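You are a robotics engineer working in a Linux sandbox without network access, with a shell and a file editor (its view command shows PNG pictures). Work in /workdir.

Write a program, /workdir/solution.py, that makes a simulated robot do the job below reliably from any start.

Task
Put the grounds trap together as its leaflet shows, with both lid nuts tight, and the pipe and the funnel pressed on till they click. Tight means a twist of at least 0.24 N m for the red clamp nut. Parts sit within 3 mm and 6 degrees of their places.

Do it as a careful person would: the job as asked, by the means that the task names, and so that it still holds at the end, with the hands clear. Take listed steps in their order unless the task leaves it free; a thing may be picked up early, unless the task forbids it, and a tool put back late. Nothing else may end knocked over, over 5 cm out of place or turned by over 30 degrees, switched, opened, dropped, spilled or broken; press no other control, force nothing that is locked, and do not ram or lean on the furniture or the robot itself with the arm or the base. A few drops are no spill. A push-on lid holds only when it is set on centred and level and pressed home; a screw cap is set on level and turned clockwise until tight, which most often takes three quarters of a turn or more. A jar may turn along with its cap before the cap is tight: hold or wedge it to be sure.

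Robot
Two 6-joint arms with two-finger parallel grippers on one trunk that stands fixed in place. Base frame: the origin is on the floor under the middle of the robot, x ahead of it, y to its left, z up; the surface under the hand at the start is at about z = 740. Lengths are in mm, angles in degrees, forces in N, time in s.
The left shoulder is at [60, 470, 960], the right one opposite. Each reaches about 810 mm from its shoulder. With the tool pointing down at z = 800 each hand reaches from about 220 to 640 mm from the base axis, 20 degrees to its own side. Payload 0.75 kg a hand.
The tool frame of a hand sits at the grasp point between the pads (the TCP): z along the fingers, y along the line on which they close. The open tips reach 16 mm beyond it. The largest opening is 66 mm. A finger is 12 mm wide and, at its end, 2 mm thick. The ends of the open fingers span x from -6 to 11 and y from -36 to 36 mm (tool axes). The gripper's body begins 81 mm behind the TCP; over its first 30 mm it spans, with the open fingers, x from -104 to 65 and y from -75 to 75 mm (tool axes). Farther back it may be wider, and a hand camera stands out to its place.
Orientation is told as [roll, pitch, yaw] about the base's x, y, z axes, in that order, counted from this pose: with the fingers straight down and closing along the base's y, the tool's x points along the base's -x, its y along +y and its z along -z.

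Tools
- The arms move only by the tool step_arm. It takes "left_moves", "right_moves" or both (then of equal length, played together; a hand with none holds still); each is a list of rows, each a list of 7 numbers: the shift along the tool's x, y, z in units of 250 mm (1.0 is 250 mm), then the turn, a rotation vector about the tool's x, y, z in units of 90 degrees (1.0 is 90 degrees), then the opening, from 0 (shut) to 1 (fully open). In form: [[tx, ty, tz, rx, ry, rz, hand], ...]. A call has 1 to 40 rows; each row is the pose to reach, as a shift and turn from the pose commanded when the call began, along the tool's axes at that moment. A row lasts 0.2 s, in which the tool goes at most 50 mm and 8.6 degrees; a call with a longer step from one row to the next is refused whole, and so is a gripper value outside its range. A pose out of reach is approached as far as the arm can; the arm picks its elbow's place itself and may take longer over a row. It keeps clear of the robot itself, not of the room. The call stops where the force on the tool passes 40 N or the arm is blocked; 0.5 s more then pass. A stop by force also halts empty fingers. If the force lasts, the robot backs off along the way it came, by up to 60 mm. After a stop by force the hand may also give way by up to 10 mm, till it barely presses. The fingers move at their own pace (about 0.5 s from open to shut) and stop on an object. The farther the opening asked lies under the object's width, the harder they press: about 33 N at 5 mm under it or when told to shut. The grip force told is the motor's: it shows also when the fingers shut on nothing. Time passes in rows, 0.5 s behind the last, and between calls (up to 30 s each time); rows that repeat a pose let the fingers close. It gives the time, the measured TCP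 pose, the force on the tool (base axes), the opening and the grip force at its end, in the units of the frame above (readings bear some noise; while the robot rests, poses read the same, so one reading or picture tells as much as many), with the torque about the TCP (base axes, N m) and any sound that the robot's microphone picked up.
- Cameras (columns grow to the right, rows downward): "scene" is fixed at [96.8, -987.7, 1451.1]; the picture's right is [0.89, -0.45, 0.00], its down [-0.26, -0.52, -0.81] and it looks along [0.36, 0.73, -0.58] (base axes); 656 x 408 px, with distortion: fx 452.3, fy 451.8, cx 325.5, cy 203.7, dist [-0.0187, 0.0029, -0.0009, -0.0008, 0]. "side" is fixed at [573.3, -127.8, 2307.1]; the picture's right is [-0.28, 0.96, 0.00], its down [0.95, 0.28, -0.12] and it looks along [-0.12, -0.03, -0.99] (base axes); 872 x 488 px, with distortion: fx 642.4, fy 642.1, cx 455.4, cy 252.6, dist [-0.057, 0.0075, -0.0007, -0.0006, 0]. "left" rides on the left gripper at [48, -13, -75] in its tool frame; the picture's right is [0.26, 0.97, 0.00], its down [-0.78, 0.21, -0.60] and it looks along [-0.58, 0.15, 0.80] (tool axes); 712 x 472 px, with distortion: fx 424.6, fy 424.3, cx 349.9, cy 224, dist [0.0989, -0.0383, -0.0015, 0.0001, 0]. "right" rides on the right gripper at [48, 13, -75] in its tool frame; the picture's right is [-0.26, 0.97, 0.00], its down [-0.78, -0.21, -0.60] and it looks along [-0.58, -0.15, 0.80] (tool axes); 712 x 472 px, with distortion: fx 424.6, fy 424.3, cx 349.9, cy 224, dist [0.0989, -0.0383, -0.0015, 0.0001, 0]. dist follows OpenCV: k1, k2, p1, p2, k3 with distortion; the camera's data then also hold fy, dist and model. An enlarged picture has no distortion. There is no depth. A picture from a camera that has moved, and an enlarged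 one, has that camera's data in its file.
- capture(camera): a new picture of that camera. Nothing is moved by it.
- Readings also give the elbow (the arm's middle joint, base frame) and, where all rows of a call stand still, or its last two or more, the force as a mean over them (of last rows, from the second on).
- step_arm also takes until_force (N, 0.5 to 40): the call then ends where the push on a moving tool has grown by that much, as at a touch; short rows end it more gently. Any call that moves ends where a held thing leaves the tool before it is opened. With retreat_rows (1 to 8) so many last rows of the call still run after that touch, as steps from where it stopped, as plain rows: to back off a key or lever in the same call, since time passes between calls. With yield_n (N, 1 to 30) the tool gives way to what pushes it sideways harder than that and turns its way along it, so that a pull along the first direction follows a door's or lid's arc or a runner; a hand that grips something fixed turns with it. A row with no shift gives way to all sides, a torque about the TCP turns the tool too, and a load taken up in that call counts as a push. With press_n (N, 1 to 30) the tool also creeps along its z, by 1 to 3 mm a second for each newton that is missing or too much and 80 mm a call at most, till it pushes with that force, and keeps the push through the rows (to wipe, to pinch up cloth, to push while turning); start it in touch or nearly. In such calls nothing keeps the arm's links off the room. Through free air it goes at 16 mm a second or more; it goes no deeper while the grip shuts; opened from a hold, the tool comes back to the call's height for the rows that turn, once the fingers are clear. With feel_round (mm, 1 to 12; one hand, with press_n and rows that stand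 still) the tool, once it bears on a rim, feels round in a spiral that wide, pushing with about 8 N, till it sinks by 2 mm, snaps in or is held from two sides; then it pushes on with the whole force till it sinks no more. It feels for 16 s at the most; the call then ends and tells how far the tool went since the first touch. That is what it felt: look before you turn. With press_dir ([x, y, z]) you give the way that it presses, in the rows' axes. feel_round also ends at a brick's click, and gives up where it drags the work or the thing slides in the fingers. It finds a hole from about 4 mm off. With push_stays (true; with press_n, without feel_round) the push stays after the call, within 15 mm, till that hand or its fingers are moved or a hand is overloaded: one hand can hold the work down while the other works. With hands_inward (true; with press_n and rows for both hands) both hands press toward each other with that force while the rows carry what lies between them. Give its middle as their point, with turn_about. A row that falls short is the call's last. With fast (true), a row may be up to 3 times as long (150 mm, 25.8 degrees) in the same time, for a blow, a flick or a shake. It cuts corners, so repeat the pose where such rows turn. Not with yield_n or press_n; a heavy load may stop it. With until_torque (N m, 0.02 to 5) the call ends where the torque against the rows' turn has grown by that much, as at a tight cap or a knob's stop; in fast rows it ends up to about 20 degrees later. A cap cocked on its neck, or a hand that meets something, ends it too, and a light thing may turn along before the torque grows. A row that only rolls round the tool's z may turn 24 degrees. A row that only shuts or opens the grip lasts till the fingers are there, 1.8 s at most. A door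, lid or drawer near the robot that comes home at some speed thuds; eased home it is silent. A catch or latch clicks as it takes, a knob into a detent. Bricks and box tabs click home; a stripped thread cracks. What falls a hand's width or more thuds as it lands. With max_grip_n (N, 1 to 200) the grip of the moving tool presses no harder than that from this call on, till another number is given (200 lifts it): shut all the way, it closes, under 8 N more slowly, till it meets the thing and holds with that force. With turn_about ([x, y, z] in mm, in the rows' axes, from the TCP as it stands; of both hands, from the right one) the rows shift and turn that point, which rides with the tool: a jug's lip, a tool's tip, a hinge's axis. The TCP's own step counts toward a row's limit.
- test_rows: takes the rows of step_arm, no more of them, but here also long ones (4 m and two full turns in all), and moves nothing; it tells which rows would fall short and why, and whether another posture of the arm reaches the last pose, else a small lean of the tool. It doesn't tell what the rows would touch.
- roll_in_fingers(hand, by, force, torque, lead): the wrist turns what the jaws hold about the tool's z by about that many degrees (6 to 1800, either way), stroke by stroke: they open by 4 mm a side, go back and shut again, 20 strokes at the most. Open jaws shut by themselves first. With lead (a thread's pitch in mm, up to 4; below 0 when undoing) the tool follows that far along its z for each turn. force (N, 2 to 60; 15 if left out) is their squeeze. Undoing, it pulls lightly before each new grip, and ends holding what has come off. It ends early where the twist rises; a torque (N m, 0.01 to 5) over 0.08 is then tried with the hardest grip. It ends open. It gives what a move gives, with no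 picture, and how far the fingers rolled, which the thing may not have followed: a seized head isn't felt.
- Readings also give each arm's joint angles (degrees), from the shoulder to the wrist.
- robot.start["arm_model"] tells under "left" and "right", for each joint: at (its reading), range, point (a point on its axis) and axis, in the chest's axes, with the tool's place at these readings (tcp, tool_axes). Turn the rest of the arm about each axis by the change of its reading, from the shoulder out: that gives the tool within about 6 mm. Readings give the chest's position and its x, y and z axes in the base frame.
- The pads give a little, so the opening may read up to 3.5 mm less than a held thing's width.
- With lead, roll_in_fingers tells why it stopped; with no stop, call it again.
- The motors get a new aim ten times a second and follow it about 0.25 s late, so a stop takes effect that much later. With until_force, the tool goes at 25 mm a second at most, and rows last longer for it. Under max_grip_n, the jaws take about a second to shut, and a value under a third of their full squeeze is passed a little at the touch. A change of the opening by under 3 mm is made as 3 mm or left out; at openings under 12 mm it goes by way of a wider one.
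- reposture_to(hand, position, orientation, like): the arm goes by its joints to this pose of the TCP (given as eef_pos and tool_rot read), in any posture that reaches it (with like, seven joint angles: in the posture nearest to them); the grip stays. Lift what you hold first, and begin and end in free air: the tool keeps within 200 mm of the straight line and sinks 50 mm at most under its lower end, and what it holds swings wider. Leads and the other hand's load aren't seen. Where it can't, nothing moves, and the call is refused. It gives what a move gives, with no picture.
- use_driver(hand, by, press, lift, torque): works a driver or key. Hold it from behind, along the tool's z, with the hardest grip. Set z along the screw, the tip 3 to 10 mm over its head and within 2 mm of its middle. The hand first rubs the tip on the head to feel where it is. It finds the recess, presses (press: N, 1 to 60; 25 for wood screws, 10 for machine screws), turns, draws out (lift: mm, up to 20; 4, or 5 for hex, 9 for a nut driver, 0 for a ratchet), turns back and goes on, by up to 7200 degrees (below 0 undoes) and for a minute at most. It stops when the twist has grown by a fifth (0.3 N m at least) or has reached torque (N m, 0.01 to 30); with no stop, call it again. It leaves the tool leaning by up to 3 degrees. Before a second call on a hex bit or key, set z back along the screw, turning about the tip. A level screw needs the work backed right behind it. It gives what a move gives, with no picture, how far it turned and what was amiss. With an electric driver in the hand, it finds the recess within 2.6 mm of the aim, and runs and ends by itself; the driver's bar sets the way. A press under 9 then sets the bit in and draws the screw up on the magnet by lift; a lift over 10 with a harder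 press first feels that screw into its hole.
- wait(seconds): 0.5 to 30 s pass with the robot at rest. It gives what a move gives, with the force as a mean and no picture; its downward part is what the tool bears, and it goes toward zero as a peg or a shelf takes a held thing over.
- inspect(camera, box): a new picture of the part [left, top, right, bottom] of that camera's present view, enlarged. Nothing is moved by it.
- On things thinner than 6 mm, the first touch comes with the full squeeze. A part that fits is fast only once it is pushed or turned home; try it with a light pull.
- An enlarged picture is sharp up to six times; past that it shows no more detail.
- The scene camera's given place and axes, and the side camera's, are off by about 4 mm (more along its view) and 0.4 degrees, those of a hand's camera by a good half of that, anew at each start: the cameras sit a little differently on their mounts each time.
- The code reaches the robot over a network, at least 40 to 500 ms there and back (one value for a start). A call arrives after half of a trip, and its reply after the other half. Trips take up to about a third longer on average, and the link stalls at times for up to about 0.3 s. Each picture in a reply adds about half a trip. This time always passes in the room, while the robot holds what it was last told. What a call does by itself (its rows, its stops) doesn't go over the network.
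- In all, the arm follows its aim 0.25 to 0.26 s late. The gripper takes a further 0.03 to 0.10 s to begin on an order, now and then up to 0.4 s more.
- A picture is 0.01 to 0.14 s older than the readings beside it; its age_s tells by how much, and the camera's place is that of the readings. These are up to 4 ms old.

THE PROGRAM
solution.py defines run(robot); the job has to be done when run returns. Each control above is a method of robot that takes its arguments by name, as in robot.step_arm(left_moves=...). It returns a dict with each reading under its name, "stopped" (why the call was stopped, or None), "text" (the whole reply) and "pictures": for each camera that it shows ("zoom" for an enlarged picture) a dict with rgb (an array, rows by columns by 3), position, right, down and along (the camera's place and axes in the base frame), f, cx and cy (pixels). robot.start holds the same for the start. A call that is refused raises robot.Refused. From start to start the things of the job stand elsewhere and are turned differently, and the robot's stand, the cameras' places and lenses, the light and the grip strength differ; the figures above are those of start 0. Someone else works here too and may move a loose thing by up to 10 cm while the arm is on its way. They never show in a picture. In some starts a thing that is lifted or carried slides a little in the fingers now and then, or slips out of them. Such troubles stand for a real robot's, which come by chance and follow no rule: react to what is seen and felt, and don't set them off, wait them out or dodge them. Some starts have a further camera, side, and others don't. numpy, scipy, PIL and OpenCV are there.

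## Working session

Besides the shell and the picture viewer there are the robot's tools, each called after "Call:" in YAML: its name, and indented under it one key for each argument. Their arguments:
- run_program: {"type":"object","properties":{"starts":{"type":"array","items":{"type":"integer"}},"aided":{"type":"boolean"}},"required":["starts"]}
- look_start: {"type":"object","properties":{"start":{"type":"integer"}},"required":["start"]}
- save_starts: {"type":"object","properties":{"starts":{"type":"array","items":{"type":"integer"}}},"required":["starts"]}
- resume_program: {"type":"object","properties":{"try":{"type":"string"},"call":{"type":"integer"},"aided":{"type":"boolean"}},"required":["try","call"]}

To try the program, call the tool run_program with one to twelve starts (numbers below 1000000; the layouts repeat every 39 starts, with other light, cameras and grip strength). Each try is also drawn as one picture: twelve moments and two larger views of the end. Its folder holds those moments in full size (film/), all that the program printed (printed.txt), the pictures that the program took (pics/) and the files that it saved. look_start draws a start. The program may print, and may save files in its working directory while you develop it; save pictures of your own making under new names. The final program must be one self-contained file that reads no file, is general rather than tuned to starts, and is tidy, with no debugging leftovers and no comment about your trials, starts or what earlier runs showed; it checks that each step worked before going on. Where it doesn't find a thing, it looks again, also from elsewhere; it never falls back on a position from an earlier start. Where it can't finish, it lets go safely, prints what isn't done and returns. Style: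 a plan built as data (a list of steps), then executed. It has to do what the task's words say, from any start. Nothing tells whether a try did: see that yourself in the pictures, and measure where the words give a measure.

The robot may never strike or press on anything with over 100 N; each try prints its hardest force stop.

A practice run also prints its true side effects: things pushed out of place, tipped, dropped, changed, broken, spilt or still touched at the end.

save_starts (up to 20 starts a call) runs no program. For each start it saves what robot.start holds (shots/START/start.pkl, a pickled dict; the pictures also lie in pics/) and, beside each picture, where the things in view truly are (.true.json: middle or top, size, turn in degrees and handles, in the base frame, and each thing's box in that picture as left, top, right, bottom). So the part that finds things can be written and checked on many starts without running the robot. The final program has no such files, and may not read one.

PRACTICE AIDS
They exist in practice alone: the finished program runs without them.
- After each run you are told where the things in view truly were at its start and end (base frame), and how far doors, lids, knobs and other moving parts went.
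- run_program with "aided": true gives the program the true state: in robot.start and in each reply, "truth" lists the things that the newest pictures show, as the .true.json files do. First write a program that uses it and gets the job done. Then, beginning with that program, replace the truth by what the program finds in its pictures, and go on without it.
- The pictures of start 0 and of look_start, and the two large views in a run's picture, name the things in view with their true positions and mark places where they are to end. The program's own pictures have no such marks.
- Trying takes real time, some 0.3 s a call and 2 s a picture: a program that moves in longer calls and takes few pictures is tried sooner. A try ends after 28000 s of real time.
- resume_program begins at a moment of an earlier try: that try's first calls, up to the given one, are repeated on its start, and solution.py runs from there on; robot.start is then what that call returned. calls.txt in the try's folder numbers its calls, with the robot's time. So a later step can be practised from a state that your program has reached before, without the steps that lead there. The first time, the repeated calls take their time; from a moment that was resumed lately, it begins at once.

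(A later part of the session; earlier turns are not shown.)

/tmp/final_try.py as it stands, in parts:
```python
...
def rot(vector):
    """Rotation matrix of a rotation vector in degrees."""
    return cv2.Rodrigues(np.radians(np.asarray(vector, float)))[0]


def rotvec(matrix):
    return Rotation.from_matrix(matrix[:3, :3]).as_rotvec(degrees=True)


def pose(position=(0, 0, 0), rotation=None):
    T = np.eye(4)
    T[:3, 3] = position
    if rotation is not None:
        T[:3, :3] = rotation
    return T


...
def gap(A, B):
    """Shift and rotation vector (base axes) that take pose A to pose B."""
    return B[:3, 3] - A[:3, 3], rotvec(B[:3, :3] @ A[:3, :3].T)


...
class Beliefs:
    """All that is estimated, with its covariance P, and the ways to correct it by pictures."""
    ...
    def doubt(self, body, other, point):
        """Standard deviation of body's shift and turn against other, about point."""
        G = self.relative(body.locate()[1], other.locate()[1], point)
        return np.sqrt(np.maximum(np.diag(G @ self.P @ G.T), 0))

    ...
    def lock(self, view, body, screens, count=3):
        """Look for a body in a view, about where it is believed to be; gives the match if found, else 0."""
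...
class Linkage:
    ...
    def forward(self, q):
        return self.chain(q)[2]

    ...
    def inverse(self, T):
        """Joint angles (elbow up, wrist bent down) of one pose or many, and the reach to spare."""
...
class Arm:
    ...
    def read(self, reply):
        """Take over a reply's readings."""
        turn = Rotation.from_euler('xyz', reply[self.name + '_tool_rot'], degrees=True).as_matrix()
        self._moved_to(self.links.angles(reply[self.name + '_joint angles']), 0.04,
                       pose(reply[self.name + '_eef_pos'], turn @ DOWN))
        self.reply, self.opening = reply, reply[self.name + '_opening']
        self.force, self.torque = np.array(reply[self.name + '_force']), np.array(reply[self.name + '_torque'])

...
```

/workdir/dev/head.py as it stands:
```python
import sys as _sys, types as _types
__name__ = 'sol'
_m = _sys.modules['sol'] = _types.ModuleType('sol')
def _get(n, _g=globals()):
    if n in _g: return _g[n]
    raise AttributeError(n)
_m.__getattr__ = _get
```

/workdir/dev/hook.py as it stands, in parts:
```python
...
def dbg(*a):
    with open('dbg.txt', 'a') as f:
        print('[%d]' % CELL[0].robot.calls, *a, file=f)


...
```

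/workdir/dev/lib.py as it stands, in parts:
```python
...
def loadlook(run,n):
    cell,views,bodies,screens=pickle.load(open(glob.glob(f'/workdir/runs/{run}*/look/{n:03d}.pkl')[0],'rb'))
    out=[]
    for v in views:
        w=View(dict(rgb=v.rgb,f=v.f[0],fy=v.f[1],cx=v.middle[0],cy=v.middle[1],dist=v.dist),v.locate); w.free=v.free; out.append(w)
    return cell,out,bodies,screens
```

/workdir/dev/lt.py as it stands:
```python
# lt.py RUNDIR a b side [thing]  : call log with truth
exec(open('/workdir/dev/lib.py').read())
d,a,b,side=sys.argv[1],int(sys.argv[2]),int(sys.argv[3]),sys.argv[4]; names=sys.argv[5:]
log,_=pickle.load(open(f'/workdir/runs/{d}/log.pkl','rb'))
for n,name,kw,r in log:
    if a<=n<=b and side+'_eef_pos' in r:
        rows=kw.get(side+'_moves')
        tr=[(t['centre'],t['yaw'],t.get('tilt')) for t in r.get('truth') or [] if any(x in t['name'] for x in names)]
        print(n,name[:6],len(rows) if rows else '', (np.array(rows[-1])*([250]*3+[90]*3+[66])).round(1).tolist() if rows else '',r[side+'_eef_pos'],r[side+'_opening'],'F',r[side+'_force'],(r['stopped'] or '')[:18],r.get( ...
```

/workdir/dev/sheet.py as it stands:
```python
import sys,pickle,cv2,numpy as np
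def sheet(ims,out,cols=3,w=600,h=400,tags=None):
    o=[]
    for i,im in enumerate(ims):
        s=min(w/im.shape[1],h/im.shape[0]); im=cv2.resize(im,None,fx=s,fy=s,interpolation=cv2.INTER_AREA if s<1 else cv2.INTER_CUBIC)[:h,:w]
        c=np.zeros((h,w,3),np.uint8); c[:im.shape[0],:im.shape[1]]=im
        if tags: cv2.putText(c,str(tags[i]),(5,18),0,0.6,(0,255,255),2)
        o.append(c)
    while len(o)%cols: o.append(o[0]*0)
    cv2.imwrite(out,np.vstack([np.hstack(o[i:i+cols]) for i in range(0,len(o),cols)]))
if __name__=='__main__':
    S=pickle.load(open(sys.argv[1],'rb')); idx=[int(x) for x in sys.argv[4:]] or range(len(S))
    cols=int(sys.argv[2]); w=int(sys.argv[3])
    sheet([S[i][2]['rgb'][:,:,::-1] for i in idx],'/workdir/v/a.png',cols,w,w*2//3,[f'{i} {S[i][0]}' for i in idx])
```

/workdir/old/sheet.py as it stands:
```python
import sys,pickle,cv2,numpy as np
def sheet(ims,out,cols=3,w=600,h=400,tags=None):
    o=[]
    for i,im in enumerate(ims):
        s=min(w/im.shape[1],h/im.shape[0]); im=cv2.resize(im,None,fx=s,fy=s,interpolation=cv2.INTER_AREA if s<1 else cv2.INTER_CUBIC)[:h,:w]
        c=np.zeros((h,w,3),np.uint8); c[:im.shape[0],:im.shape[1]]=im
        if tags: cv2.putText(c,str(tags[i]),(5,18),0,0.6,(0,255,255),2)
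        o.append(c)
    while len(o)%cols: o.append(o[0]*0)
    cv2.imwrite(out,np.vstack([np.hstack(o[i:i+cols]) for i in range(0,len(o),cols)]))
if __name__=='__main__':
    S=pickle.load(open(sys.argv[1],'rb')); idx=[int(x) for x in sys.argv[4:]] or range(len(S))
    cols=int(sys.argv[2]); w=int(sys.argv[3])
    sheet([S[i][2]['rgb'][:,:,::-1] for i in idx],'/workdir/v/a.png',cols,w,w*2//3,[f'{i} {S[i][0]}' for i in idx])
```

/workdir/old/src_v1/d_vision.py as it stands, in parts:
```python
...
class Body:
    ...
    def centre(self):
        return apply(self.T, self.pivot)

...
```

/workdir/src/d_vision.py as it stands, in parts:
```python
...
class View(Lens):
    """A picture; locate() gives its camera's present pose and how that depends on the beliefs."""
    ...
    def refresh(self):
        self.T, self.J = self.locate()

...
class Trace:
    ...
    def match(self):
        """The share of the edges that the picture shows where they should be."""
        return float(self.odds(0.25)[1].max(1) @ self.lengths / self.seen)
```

View /workdir/v/a.png

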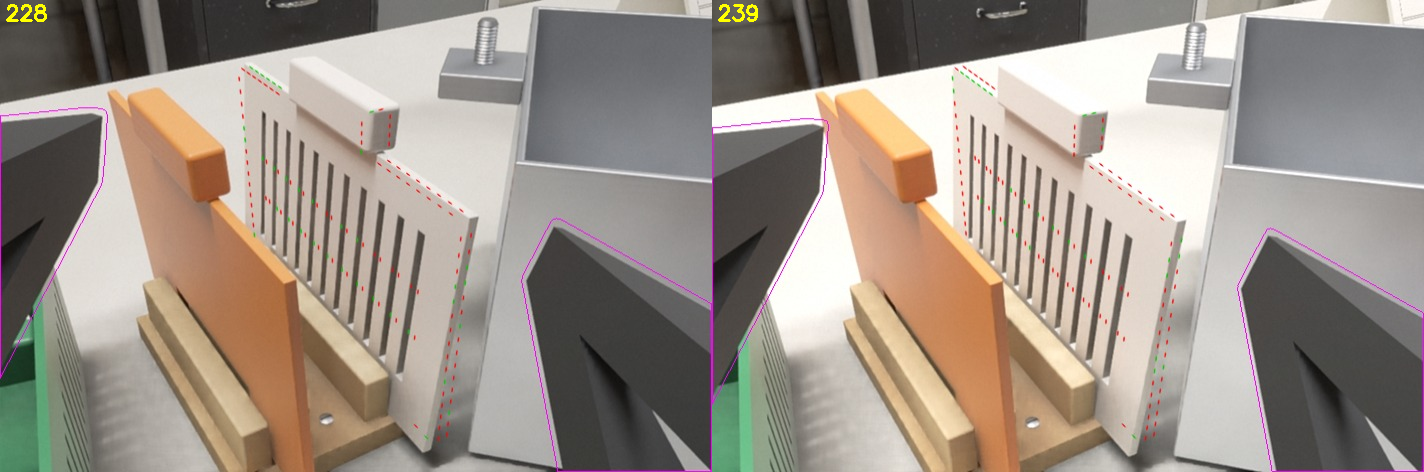

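```bash
cd /workdir; cat dev/lib.py | head -40; cat > /tmp/l1.py <<'EOF'
exec(open('/workdir/dev/lib.py').read())
class Spy: 
    def __setstate__(s,d): s.__dict__.update(d)
import __main__
class U(pickle.Unpickler):
    def find_class(s,m,n):
        return globals()[n] if n in globals() and m.split('.')[0] not in('numpy','builtins','functools','scipy','copyreg') else super().find_class(m,n)
def load(f):
    cell,slim,bodies,screens=U(open(f,'rb')).load()
    views=[]
    for c in slim:
        v=View.__new__(View); v.__dict__.update(c.__dict__); views.append(v)
    return cell,views,bodies,screens
EOF
sed -n '/^class View/,/^class Trace/p' src/d_vision.py
```

```text
import glob,pickle,json,sys,time
_name=__name__
for _f in ['/workdir/dev/head.py']+sorted(glob.glob('/workdir/src/*.py')):
    exec(compile(open(_f).read(),_f,'exec'),globals())
_src=open('/workdir/dev/hook.py').read(); exec(_src[_src.index('class Spy'):_src.index('_learn, _fric')],globals())
dbg=lambda *a:print(*a)
checkpoint=lambda *a:None
tru=txt=lambda *a:''
sys.path.insert(0,'/workdir/dev')
from sheet import sheet
from truth import things
np.set_printoptions(precision=2,suppress=True,linewidth=190)
def loadpic(f):
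    p=json.load(open(f+'.json')); p={k:(np.array(v) if isinstance(v,list) else v) for k,v in p.items()}; p['rgb']=cv2.imread(f+'.png')[:,:,::-1].copy(); return p
def overlay(view,bodies,s=1,crop=None,mask=True,screens=()):
    im=view.rgb[:,:,::-1].copy()
    if mask:
        cs,_=cv2.findContours(1-view.free,cv2.RETR_LIST,cv2.CHAIN_APPROX_NONE); cv2.drawContours(im,cs,-1,(255,0,255),1)
    x0,y0=0,0
    if crop: x0,y0,x1,y1=crop; im=im[y0:y1,x0:x1]
    im=cv2.resize(im,None,fx=s,fy=s,interpolation=cv2.INTER_CUBIC)
    for b in bodies:
        t=Trace(view,b,[*bodies,*screens])
        if len(t.points)<1: continue
        t.search(1.2); m=t.odds(0.25)[1].max(1)
        for p,n,q in zip(t.pixels,t.normals,m):
            c=((p-(x0,y0)+.5)*s-.5); d=np.array([-n[1],n[0]])*2
            cv2.line(im,tuple(np.rint((c-d)*16).astype(int)),tuple(np.rint((c+d)*16).astype(int)),(0,200,0) if q>0.3 else (0,0,255),1,cv2.LINE_AA,4)
    return im

def loadlook(run,n):
    cell,views,bodies,screens=pickle.load(open(glob.glob(f'/workdir/runs/{run}*/look/{n:03d}.pkl')[0],'rb'))
    out=[]
    for v in views:
        w=View(dict(rgb=v.rgb,f=v.f[0],fy=v.f[1],cx=v.middle[0],cy=v.middle[1],dist=v.dist),v.locate); w.free=v.free; out.append(w)
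    return cell,out,bodies,screens
class View(Lens):
    """A picture; locate() gives its camera's present pose and how that depends on the beliefs."""

    BINS = 8
    TONES = np.array([[1, 1, 1], [1.5, -1.5, 0], [0.9, 0.9, -1.8]], np.float32) / 3

    def __init__(self, picture, locate):
        super().__init__(picture, locate()[0])
        self.rgb, self.locate, self.stale = picture['rgb'], locate, False
        self.free = np.ones((self.height, self.width), np.uint8)
        logs = np.log(self.rgb.astype(np.float32) + 25)
        self.tones = cv2.GaussianBlur(cv2.transform(logs, self.TONES), (0, 0), 0.6)
        steps = np.linalg.norm(self.tones[::3, 2:] - self.tones[::3, :-2], axis=2)
        self.grain = max(float(np.median(np.append(steps[steps > 0], 0))) / 2, 0.002)
        self._slopes = {}

    def refresh(self):
        self.T, self.J = self.locate()

    def sample(self, layer, pixels):
        u, v = np.rint(pixels[..., 0]).astype(int), np.rint(pixels[..., 1]).astype(int)
        return layer[np.clip(v, 0, self.height - 1), np.clip(u, 0, self.width - 1)]

    def shows(self, pixels):
        """Whether pixels lie in the picture and not on the robot."""
        return self.inside(pixels) & (self.sample(self.free, pixels) > 0)

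    def blank(self, points, margin):
        """Leave out the convex hull of points (base frame), with a margin in pixels."""
        points = (points[:, None] + points[None]).reshape(-1, 3) / 2
        local = apply(inv(self.T), points)
        if (local[:, 2] > 2).sum() > 2:
            hull = cv2.convexHull(np.rint(self.pixels(local[local[:, 2] > 2])).astype(np.int32))
            cv2.fillConvexPoly(self.free, hull, 0)
            cv2.polylines(self.free, [hull], True, 0, int(2 * min(margin, 100)) + 1)

    def slopes(self, blur):
        """For each edge direction, a map of how clearly such an edge lies within blur pixels."""
        if blur not in self._slopes:
            gx, gy = (cv2.Sobel(self.tones, cv2.CV_32F, *order, scale=1 / 8) for order in ((1, 0), (0, 1)))
            xx, yy, xy = (gx * gx).sum(2), (gy * gy).sum(2), (gx * gy).sum(2)
            a, b = cv2.blur(xx - yy, (3, 3)), cv2.blur(2 * xy, (3, 3))
            power = np.hypot(a, b)
            clear = power / (power + (3 * self.grain + 0.006) ** 2) * cv2.erode(self.free, np.ones((5, 5), np.uint8))
            direction = np.arctan2(b, a)
            disc = cv2.getStructuringElement(cv2.MORPH_ELLIPSE, (2 * blur + 1,) * 2)
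            maps = []
            for k in range(self.BINS):
                agree = np.maximum(np.cos(direction - np.float32(2 * np.pi * k / self.BINS)), 0)
                near = cv2.dilate((clear * agree * agree * agree).astype(np.float32), disc)
                maps.append(cv2.GaussianBlur(near, (0, 0), 0.6 * blur))
            maps = np.array(maps)
            self._slopes[blur] = maps - 0.7 * maps.mean(0)
        return self._slopes[blur]

    def sweep(self, pixels, normals, weights, span, blur):
        """How well edges agree with the picture as they are shifted by up to span steps of blur pixels."""
        maps = self.slopes(blur)
        bins = np.rint(np.arctan2(normals[:, 1], normals[:, 0]) / np.pi * self.BINS).astype(int) % self.BINS
        score = np.zeros((2 * span + 1, 2 * span + 1), np.float32)
        corners = np.rint(pixels).astype(int) - span * blur
        firsts = np.maximum(-(corners // blur), 0)
        for k, (u, v), (i, j), weight in zip(bins, corners.tolist(), firsts.tolist(), weights / weights.sum()):
            window = maps[k, v + j * blur:max(v + 2 * span * blur + 1, 0):blur,
                          u + i * blur:max(u + 2 * span * blur + 1, 0):blur]
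            score[j:j + window.shape[0], i:i + window.shape[1]] += np.float32(weight) * window
        return score

    def crossings(self, pixels, normals, tones, reach, keep=5):
        """Offsets and clarity of the strongest edges on lines through pixels along normals.

        An edge counts less where the picture changes against the expected tone.
        """
        offsets = np.arange(-int(reach) - 2, int(reach) + 3, dtype=float)
        along = np.c_[-normals[:, 1], normals[:, 0]]
        profile = 0
        for side in (-1.5, 0, 1.5):
            at = ((pixels + side * along)[:, None] + offsets[:, None] * normals[:, None]).astype(np.float32)
            profile = profile + cv2.remap(self.tones, at, None, cv2.INTER_CUBIC, borderMode=cv2.BORDER_REPLICATE)
        change = (profile[:, 2:] - profile[:, :-2]) / 6
        slope = np.linalg.norm(change, axis=2)
        left, peak, right = slope[:, :-2], slope[:, 1:-1], slope[:, 2:]
        places = offsets[2:-2] + np.clip(0.5 * (right - left) / np.maximum(2 * peak - left - right, 1e-9), -1, 1)
        clarity = peak ** 2 / (peak ** 2 + (2.5 * self.grain + 0.004) ** 2)
        clarity *= (peak > left) & (peak >= right) & (peak > 1.5 * self.grain)
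        clarity *= self.shows(pixels[:, None] + places[..., None] * normals[:, None])
        clarity *= np.where((change[:, 1:-1] * tones[:, None]).sum(2) < -0.25 * peak, 0.25, 1)
        clarity *= 0.6 + 0.4 * peak / np.maximum(peak.max(1, keepdims=True), 1e-9)
        best = np.argsort(-clarity, axis=1)[:, :keep]
        return np.take_along_axis(places, best, 1), np.take_along_axis(clarity, best, 1)


class Trace:
```

```bash
cd /workdir; cat > /tmp/l1.py <<'EOF'
exec(open('/workdir/dev/lib.py').read())
_fit=Beliefs._fit
def fit(self,pairs,screens,reaches,origin):
    t,s=_fit(self,pairs,screens,reaches,origin)
    if t: print('   fit',reaches,'surprise %.1f match %.2f seen %.0f'%(s,t[0].match(),t[0].seen), np.r_[gap(T0,pairs[0][1].T)])
    return t,s
Beliefs._fit=fit
for n in (228,239,250):
    cell,views,bodies,screens=loadlook('040_start125',n)
    b=bodies[0]; b.refresh(); T0=b.T
    print(n,b.centre(),rotvec(b.T), 'doubt',cell.beliefs.doubt(b,cell.arms['left'],b.centre()))
    print(cell.beliefs.lock(views[0],b,screens))
EOF
timeout 100 python3 /tmp/l1.py; sed -n '/^class Trace/,$p' src/d_vision.py
```

```text
228 [517.33 447.39 811.33] [-0.36  0.45 90.19] doubt [2.46 2.4  0.93 0.2  0.5  1.01]
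   fit [3.0, 2.5, 1.2] surprise 41.1 match 0.31 seen 751 [ 5.3  -3.75  0.1   0.19 -1.98  1.  ]
   fit [3.0, 2.5, 1.2] surprise 33.6 match 0.32 seen 750 [ 3.55 -1.96 -0.04  0.2  -2.    0.62]
   fit [3.0, 2.5, 1.2] surprise 33.9 match 0.31 seen 750 [ 3.49 -2.   -0.04  0.2  -1.98  0.6 ]
0.0
239 [519.13 444.99 811.29] [-1.54 -0.06 90.02] doubt [2.33 2.39 0.93 0.29 0.38 1.01]
   fit [3.0, 2.5, 1.2] surprise 57.6 match 0.33 seen 763 [ 1.29 -0.61  0.23  1.   -0.86  0.93]
   fit [3.0, 2.5, 1.2] surprise 52.2 match 0.35 seen 757 [ 0.19  0.76  0.07  1.07 -0.79  0.57]
   fit [3.0, 2.5, 1.2] surprise 61.3 match 0.36 seen 758 [-0.38  0.95  0.08  1.2  -0.76  0.36]
0.0
250 [518.17 449.28 811.32] [ 3.82 -3.7  90.13] doubt [2.26 2.26 0.76 0.19 0.48 1.01]
   fit [3.0, 2.5, 1.2] surprise 0.3 match 0.80 seen 716 [ 0.41 -0.7  -0.02 -0.01 -0.16  0.07]
   fit [3.0, 2.5, 1.2] surprise 0.3 match 0.80 seen 716 [ 0.41 -0.7  -0.02 -0.01 -0.16  0.06]
   fit [3.0, 2.5, 1.2] surprise 0.3 match 0.80 seen 716 [ 0.4  -0.7  -0.02 -0.01 -0.15  0.06]
0.8030277023396836
class Trace:
    """The edges of one body that one view should show, with screens standing in the way."""

    def __init__(self, view, body, screens=()):
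        self.view, self.body = view, body
        eye = apply(inv(body.T), view.eye())
        marks = body.shape.edges(eye)
        points, tangents, inward, lengths = marks[:, :3], marks[:, 3:6], marks[:, 6:9], marks[:, 9]
        world = apply(body.T, points)
        pixels = view.project(world)
        index = np.flatnonzero(view.shows(pixels))
        index = index[~body.shape.hides(points[index], eye)]
        for other in screens:
            if other is not body and other.shape.may_hide(other.T, world[index], view.eye()):
                back = inv(other.T)
                index = index[~other.shape.hides(apply(back, world[index]), apply(back, view.eye()), 0.1)]
        ahead = view.project(apply(body.T, points[index] + 0.1 * tangents[index])) - pixels[index]
        scale = view.f[0] / np.linalg.norm(points[index] - eye, axis=1)
        stretch = np.linalg.norm(ahead, axis=1) / (0.1 * scale)
        good = stretch > 0.15
        index = index[good]
        self.points, self.pixels, self.scale = points[index], pixels[index], scale[good]
        self.normals = unit(np.c_[ahead[good, 1], -ahead[good, 0]])
        self.lengths = np.minimum(lengths[index], 8) * stretch[good]
        self.seen = float(self.lengths.sum())
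        self.centre = world[index].mean(0) if len(index) else body.T[:3, 3]
        across = view.project(apply(body.T, self.points + 0.1 * inward[index])) - self.pixels
        self.tones = np.sign(((across * self.normals).sum(1)).round(6))[:, None] * body.shape.tone
        self.noise = np.hypot(0.55, 0.22 * self.scale)

    def flow(self):
        """How the pixels move as the body shifts and turns about centre (points x 2 x 6)."""
        world = apply(self.body.T, self.points)
        here = self.view.project(world)
        shifts = np.stack([self.view.project(world + 0.05 * axis) - here for axis in (X, Y, Z)], 2) / 0.05
        return np.concatenate([shifts, np.radians(np.cross((world - self.centre)[:, None], shifts))], 2)

    def search(self, reach):
        """Find the picture's edges within reach (mm) of where the shape's edges lie."""
        self.reach = np.clip(reach * self.scale, 3, 60)
        self.offsets, self.clarity = self.view.crossings(self.pixels, self.normals, self.tones, self.reach.max())
        self.levers = np.einsum('ni,nij->nj', self.normals, self.flow())

    def odds(self, narrow):
        """Each point's ways (pixels) to the edges that were found, and the odds that they are its own."""
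        moved = ((self.view.project(apply(self.body.T, self.points)) - self.pixels) * self.normals).sum(1)
        ways = self.offsets - moved[:, None]
        width = np.maximum(self.reach * narrow, self.noise)
        return ways, self.clarity * np.exp(-0.5 * (ways / width[:, None]) ** 2)

    def pull(self, narrow):
        """Normal equations for the body's shift and turn as the camera sees them."""
        ways, odds = self.odds(narrow)
        total = odds.sum(1)
        weights = total / (total + 0.15) * self.lengths / 12 / self.noise ** 2
        way = (odds * ways).sum(1) / (total + 1e-9)
        return self.levers.T @ (self.levers * weights[:, None]), self.levers.T @ (weights * way)

    def match(self):
        """The share of the edges that the picture shows where they should be."""
        return float(self.odds(0.25)[1].max(1) @ self.lengths / self.seen)
```

```bash
cd /workdir; cat > /tmp/t1.py <<'EOF'
import pickle,glob,sys
for d in sorted(glob.glob('/workdir/runs/0[34][04678]_*/log.pkl')):
    log,_=pickle.load(open(d,'rb')); out=[]
    last={}
    for n,name,kw,r in log:
        for t in r.get('truth') or []:
            if 'baffle' in t['name'] and t['centre'][2]>809 and t['centre'][2]<813 :
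                k=(t.get('tilt'))
                if last.get(t['name'])!=k: out.append((n,t['name'][0],k,t['centre'][:2])); last[t['name']]=k
    print(d.split('/')[3],out[:9])
EOF
timeout 200 python3 /tmp/t1.py | cut -c1-330; grep -e slid -e grasp runs/040_start125/dbg.txt | head -14 | cut -c1-150
```

```text
030_start9 []
034_start6 [(1, 'w', 2, [520.0, 147.0]), (1, 'o', 2, [520.0, 203.0]), (262, 'w', 0, [342.0, -12.0]), (276, 'o', 1, [520.0, 203.0])]
036_start94 [(1, 'w', 2, [335.0, 330.0]), (1, 'o', 2, [295.0, 370.0]), (237, 'w', 0, [343.0, 106.0]), (252, 'o', 4, [294.0, 371.0])]
037_start43 [(1, 'w', 2, [420.0, 347.0]), (1, 'o', 2, [420.0, 404.0]), (269, 'w', 4, [420.0, 346.0]), (312, 'o', 3, [420.0, 404.0])]
037_start47 [(1, 'w', 2, [520.0, 447.0]), (1, 'o', 2, [520.0, 503.0])]
037_start53 [(1, 'w', 2, [470.0, 397.0]), (1, 'o', 2, [470.0, 454.0])]
037_start60 [(1, 'w', 2, [470.0, 397.0]), (1, 'o', 2, [470.0, 453.0]), (161, 'w', 3, [470.0, 397.0])]
038_start56 [(1, 'w', 2, [470.0, 147.0]), (1, 'o', 2, [470.0, 203.0])]
038_start86 [(1, 'w', 2, [520.0, 447.0]), (1, 'o', 2, [520.0, 503.0])]
038_start92 [(1, 'w', 2, [470.0, 397.0]), (1, 'o', 2, [470.0, 453.0]), (192, 'o', 5, [470.0, 447.0]), (341, 'o', 2, [471.0, 450.0])]
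040_start125 [(1, 'w', 2, [520.0, 447.0]), (1, 'o', 2, [520.0, 503.0]), (91, 'w', 5, [522.0, 445.0]), (287, 'o', 3, [520.0, 504.0])]
040_start78 [(1, 'w', 2, [520.0, 97.0]), (1, 'o', 2, [520.0, 153.0])]
040_start89 [(1, 'w', 2, [520.0, 447.0]), (1, 'o', 2, [520.0, 503.0]), (235, 'o', 3, [520.0, 503.0])]
040_start95 [(1, 'w', 2, [470.0, 147.0]), (1, 'o', 2, [470.0, 203.0]), (210, 'w', 3, [470.0, 146.0]), (238, 'o', 1, [470.0, 202.0]), (256, 'o', 0, [315.0, -69.0])]
[83] grasp standpipe left 13 24 miss [ 0.9 -0.9  0.8 -0.3 -0.3 -0.2] open 37.0 cost 15.4
[97] grasp first nut right 0 22 miss [0.4 0.1 0.  0.1 0.  0.1] open 32.8 cost 3.9
[110] grasp second nut left 0 12 miss [-0.3  0.   1.6  0.1  0.2 -0.2] open 32.8 cost 4.6
[125] slid tank left [139.  42. 112.] [9.5 5.5 0. ] 31 miss [ 2.4  6.1 -6.5  1.3  0.2 -0.9] F [ 8.6 12.  -0.2] 3.0
[136] slid tank left [-139.  -42.  112.] [11.  0.  0.] 25 miss [ 5.  12.6  0.3  1.2 -0.9 -0.2] F [15.2 10.9  0.2] 3.0
[149] grasp lid right 7 0 miss [ 0.8  0.  -0.6  0.1  0.1  0.1] open 13.5 cost 3.6
[162] grasp first nut right 0 0 miss [ 0.1 -0.8  0.6 -0.1 -0.1 -0.2] open 32.8 cost 4.2
[176] grasp second nut left 0 0 miss [ 0.3  0.  -0.  -0.  -0.1 -0.1] open 32.8 cost 5.4
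[191] slid tank left [-75.  84. 112.] [ -2.8 -10.6   0. ] 16 miss [ 9.9 13.7  0.4  0.5 -1.2  1.5] F [16.7 -6.5  0.3] 3.0
[202] grasp standpipe left 9 8 miss [ 0.1 -0.4 -0.3 -0.2 -0.1 -0.1] open 37.8 cost 6.3
[255] grasp white baffle left 1 1 miss [-0.5  0.   0.1  0.   0.2  0. ] open 12.0 cost 6.4
[287] grasp orange baffle left 0 1 miss [-0.   0.7 -0.8 -0.  -0.1  0. ] open 12.0 cost 6.5
[311] grasp basket left 0 0 miss [-0.1 -1.   0.9 -0.   0.1  0. ] open 12.5 cost 3.0
[339] grasp lid left 6 0 miss [-0.1 -0.1  0.1 -0.1  0.   0. ] open 13.5 cost 11.2
```

```bash
cd /workdir; timeout 60 python3 dev/lt.py 040_start125 82 93 left 'white baffle' | cut -c1-200; timeout 60 python3 dev/lt.py 038_start92 186 195 left 'orange baffle' | cut -c1-200; grep -e stopover runs/040_start125/dbg.txt | head -3
```

```text
82 step_a 4 [-0.1, 0.3, -0.1, 0.0, 0.0, 0.0, 55.0] [247.2, 169.4, 759.7] 55.0 F [1.4, 0.3, 0.4]   ([520.0, 447.0, 811.0], -90.0, 2)
83 step_a 2 [0.0, 0.0, 0.0, 0.0, 0.0, 0.0, 0.0] [247.4, 169.3, 759.8] 37.0 F [-0.3, 0.0, 0.8]   ([520.0, 447.0, 811.0], -90.0, 2)
84 step_a 9 [-29.7, 2.3, -28.5, -0.2, -0.4, 0.3, 0.0] [246.5, 169.4, 799.3] 37.0 F [1.4, 0.6, -0.5]   ([520.0, 447.0, 811.0], -90.0, 2)
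85 step_a 38 [89.1, -76.6, -127.1, -0.1, 20.6, -166.1, 0.0] [264.9, 336.7, 829.8] 37.0 F [0.8, -0.1, 1.6]   ([520.0, 447.0, 811.0], -90.0, 2)
86 step_a 4 [-3.8, -2.1, 0.8, 0.2, -0.8, 0.8, 0.0] [264.5, 337.4, 822.0] 37.0 F [0.1, -0.2, -1.0]   ([520.0, 447.0, 811.0], -90.0, 2)
87 step_a 7 [-21.3, 1.4, 21.3, -0.1, -0.2, -0.1, 0.0] [264.6, 338.5, 791.8] 37.0 F [0.3, -0.2, -0.9]   ([520.0, 447.0, 811.0], -90.0, 2)
88 step_a 10 [-10.6, -0.7, 11.5, -0.1, 0.2, -0.3, 0.0] [265.0, 336.7, 781.3] 37.0 F [-1.3, -1.8, 1.0] stopped in row 9 (  ([520.0, 447.0, 811.0], -90.0, 2)
89 step_a 2 [0.0, 0.0, 0.0, 0.0, 0.0, 0.0, 55.0] [265.1, 336.9, 781.2] 55.0 F [-0.4, -0.4, 0.2]   ([520.0, 447.0, 811.0], -90.0, 2)
90 step_a 11 [0.7, -5.8, -71.6, 0.8, -1.1, 1.2, 55.0] [300.6, 363.1, 828.5] 55.0 F [0.4, -0.6, -1.3]   ([521.0, 447.0, 811.0], -90.0, 2)
91 repost   [300.8, 363.5, 828.9] 55.0 F [1.9, 0.2, -0.1]   ([522.0, 445.0, 811.0], -90.0, 5)
92 step_a   [300.6, 363.4, 828.9] 55.0 F [-0.1, -0.2, 0.0]   ([522.0, 445.0, 811.0], -90.0, 5)
93 step_a   [300.6, 363.4, 828.9] 55.0 F [0.2, 0.1, 0.3]   ([522.0, 445.0, 811.0], -90.0, 5)
186 step_a 11 [-43.1, -1.6, -39.7, 0.1, -0.3, 0.2, 0.0] [291.1, 18.3, 891.4] 37.2 F [1.2, -0.8, -0.7]   ([470.0, 453.0, 811.0], -90.0, 2)
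187 step_a 38 [430.8, -202.8, -324.3, -1.9, 90.6, -31.1, 0.0] [323.4, 579.9, 797.3] 37.0 F [0.2, 0.2, 1.2]   ([470.0, 453.0, 811.0], -90.0, 2)
188 step_a 1 [3.5, 4.2, -3.3, -0.6, -0.1, -1.0, 0.0] [323.1, 580.3, 797.2] 37.0 F [0.0, -0.4, -1.5]   ([470.0, 453.0, 811.0], -90.0, 2)
189 step_a 6 [-19.7, -0.6, 21.6, 0.1, 0.2, -0.1, 0.0] [323.8, 581.9, 767.9] 37.0 F [0.3, 0.4, -2.0]   ([470.0, 453.0, 811.0], -90.0, 2)
190 step_a 10 [-11.2, -0.2, 11.2, 0.2, 0.0, 0.4, 0.0] [324.3, 582.2, 756.7] 37.0 F [-1.9, -1.0, 1.0]   ([470.0, 453.0, 811.0], -90.0, 2)
191 step_a 2 [0.0, 0.0, 0.0, 0.0, 0.0, 0.0, 55.0] [324.7, 581.6, 756.1] 55.0 F [-0.9, 0.3, 1.6]   ([470.0, 453.0, 811.0], -90.0, 2)
192 step_a 11 [1.3, 2.9, -72.6, -0.9, -0.9, -0.8, 55.0] [325.8, 534.2, 801.4] 55.0 F [-0.9, 0.9, -2.2]   ([470.0, 447.0, 811.0], -90.0, 5)
193 step_a 18 [104.0, 7.6, 30.3, 114.9, 1.8, -124.0, 66.0] [329.0, 627.4, 856.1] 66.0 F [-1.4, -3.1, 0.5]   ([470.0, 447.0, 811.0], -90.0, 5)
194 step_a 6 [-44.2, -4.3, 17.7, 7.4, 2.2, -7.6, 66.0] [334.4, 645.0, 808.8] 66.0 F [-0.7, -0.3, -0.3]   ([470.0, 447.0, 811.0], -90.0, 5)
[77] stopover lid [ 433.7 -147.9  757.9] None
[77] stopover lid [ 433.7 -147.9  757.9] None
[77] stopover standpipe [236.2 164.5 759.5] (array([260., 340., 775.]), array([ 0., -0., -1.]))
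```

```bash
cd /workdir; cat > /tmp/t2.py <<'EOF'
import pickle
log,_=pickle.load(open('/workdir/runs/040_start125/log.pkl','rb'))
for n,name,kw,r in log:
    if 419<=n<=422: print(n,r['right_joint angles'],r['time'],[l for l in r['text'].split('\n') if not l.startswith(('left_','right_','chest','time'))])
import glob
for d in sorted(glob.glob('/workdir/runs/0[34]*/dbg.txt')):
    for l in open(d):
        if 'did not follow' in l: print(d,l[:80])
EOF
python3 /tmp/t2.py | cut -c1-420; sed -n '/def path_to/,/def push/p' src/g_arm.py
```

```text
419 [28.9, 16.2, 0.0, 103.1, 94.5, 73.0, 46.2] 1180.5 ["left joints allow a turn about the tool's z of: [320.0, -30.0]"]
420 [58.9, 37.3, 0.0, 70.9, 2.1, 68.0, -28.0] 1184.5 ["right joints allow a turn about the tool's z of: [200.0, -140.0]"]
421 [89.9, 55.9, 0.0, 41.3, -92.5, 61.6, -96.2] 1188.4 ["right joints allow a turn about the tool's z of: [270.0, -80.0]"]
422 [89.9, 55.9, 0.0, 41.4, -92.5, 61.6, -96.0] 1189.6 []
/workdir/runs/032_start72/dbg.txt [142] TROUBLE the left arm was stopped: it did not follow

/workdir/runs/040_start125/dbg.txt [421] TROUBLE Trouble('the right arm was stopped: it did not follow') 

    def path_to(self, goal, step, start=None):
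        """Joint angles along the straight way of the tool to a pose, about step mm apart."""
        here = self.tool(start)
        shift, turn = gap(here, goal)
        count = int(max(norm(shift), 5 * norm(turn)) / step) + 1
        path, spare = self.joints_for([between(here, goal, (k + 1) / count) for k in range(count)])
        if spare.min() < -25 or np.abs(np.diff(np.vstack([self.q, path]), axis=0)).max() > 60:
            raise Trouble(f'the {self.name} arm cannot reach that far')
        return path

    def glide(self, path):
        stopped = self.follow(path)
        if stopped:
            raise Trouble(f'the {self.name} arm was stopped: {stopped}')

    def move(self, goal, step=20, tolerance=np.inf):
        """Go straight to a pose through free air, and correct till the TCP is within tolerance."""
        for tries in range(5):
            self.glide(self.path_to(goal, step))
            if norm(gap(goal, self.tool())[0] * SIDEWAYS) < tolerance * (1 + tries / 3):
                break

    def aim(self, goal, points):
        """Line up by the light joints, so that the shoulder alone brings points of the tool to where they are at goal.

        The shoulder and the elbow move in jerks of some millimetres. Gives the joint angles at goal.
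        """
        def misses(q):
            T = self.tool(q)
            shifts = (apply(goal, points) - apply(T, points)) * SIDEWAYS
            return np.r_[shifts.ravel() / np.sqrt(len(points)), 0.7 * gap(T, goal)[1][:2]]
        for tries in range(6):
            J = np.array([misses(self.q) - misses(self.q + turn) for turn in np.eye(6)]).T
            step = np.linalg.solve(J.T @ J + np.diag([1, 0, 1e6, 0.1, 0.1, 0.3]), J.T @ misses(self.q))
            light = self.q + step * (1, 0, 0, 1, 1, 1)
            if tries == 5 or np.abs(apply(self.tool(light) - self.tool(), points) * SIDEWAYS).max() < 0.45 + 0.1 * tries:
                return self.q + step * (0, 1, 0, 0, 0, 0)
            self.glide([light])

    def feel(self, goal, step, force, first=()):
        """Go by some first joint angles and straight on toward a pose, till something pushes back; tells if it did."""
        return bool(self.follow([*first, *self.path_to(goal, step, *first[-1:])], free=False, until_force=force))

    def feel_round(self, force):
        """Let the part in the hand seek a hole below it, and sink into that."""
        self.stay(press_n=force, feel_round=4, press_dir=(-self.tool()[2, :3]).tolist())

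    def push(self, limit, give):
```

```bash
cd /workdir; cat > /tmp/t3.py <<'EOF'
exec(open('/workdir/dev/lib.py').read())
cell=pickle.load(open('/workdir/runs/040_start125/cp_417.pkl','rb'))
a=cell.arms['right']; print(a.links.low,a.links.high)
log,fr=pickle.load(open('/workdir/runs/040_start125/log.pkl','rb'))
for n,name,kw,r in log:
    if n==420: a.read(r); T0=a.links.forward(a.q); print(a.q)
    if n==421:
        rows=np.array(kw['right_moves'])
        for row in rows[-5:]:
            T=T0@pose(row[:3]*250,rot(row[3:6]*90)); print(a.links.inverse(T))
        a.read(r); print(a.q)
mx={}
for d in glob.glob('/workdir/runs/0[34]*/log.pkl'):
    log,_=pickle.load(open(d,'rb'))
    for s in ('left','right'):
        q=np.array([r[s+'_joint angles'] for *_,r in log if s+'_joint angles' in r])
        if len(q): mx.setdefault(s,[]).append(q)
for s in mx: q=np.vstack(mx[s]); print(s,q.min(0),q.max(0))
EOF
timeout 200 python3 /tmp/t3.py
```

```text
[-175. -104.    2. -175. -105. -175.] [175.  70. 178. 175. 126. 175.]
[ 58.91  37.32  70.89   2.11  67.98 -28.01]
(array([ 89.04,  54.97,  42.27, -88.83,  61.64, -94.53]), np.float64(22.112340223083493))
(array([ 90.05,  55.49,  41.42, -91.91,  61.58, -96.67]), np.float64(20.91968276629666))
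(array([ 90.05,  55.49,  41.42, -91.91,  61.58, -96.67]), np.float64(20.91968276629666))
(array([ 90.05,  55.49,  41.42, -91.91,  61.58, -96.67]), np.float64(20.91968276629666))
(array([ 89.48,  54.21,  41.64, -91.72,  61.69, -96.28]), np.float64(21.23548081680758))
[ 89.92  55.91  41.3  -92.47  61.58 -96.17]
left [ -67.9  -46.2    0.    25.6 -106.8   15.8 -166.2] [114.1  62.9   0.  158.6 106.7 119.8 166.3]
right [ -24.2  -40.     0.    15.3 -102.8   16.4 -169.4] [106.3  65.    0.  158.2 111.5 120.1 168.5]
```

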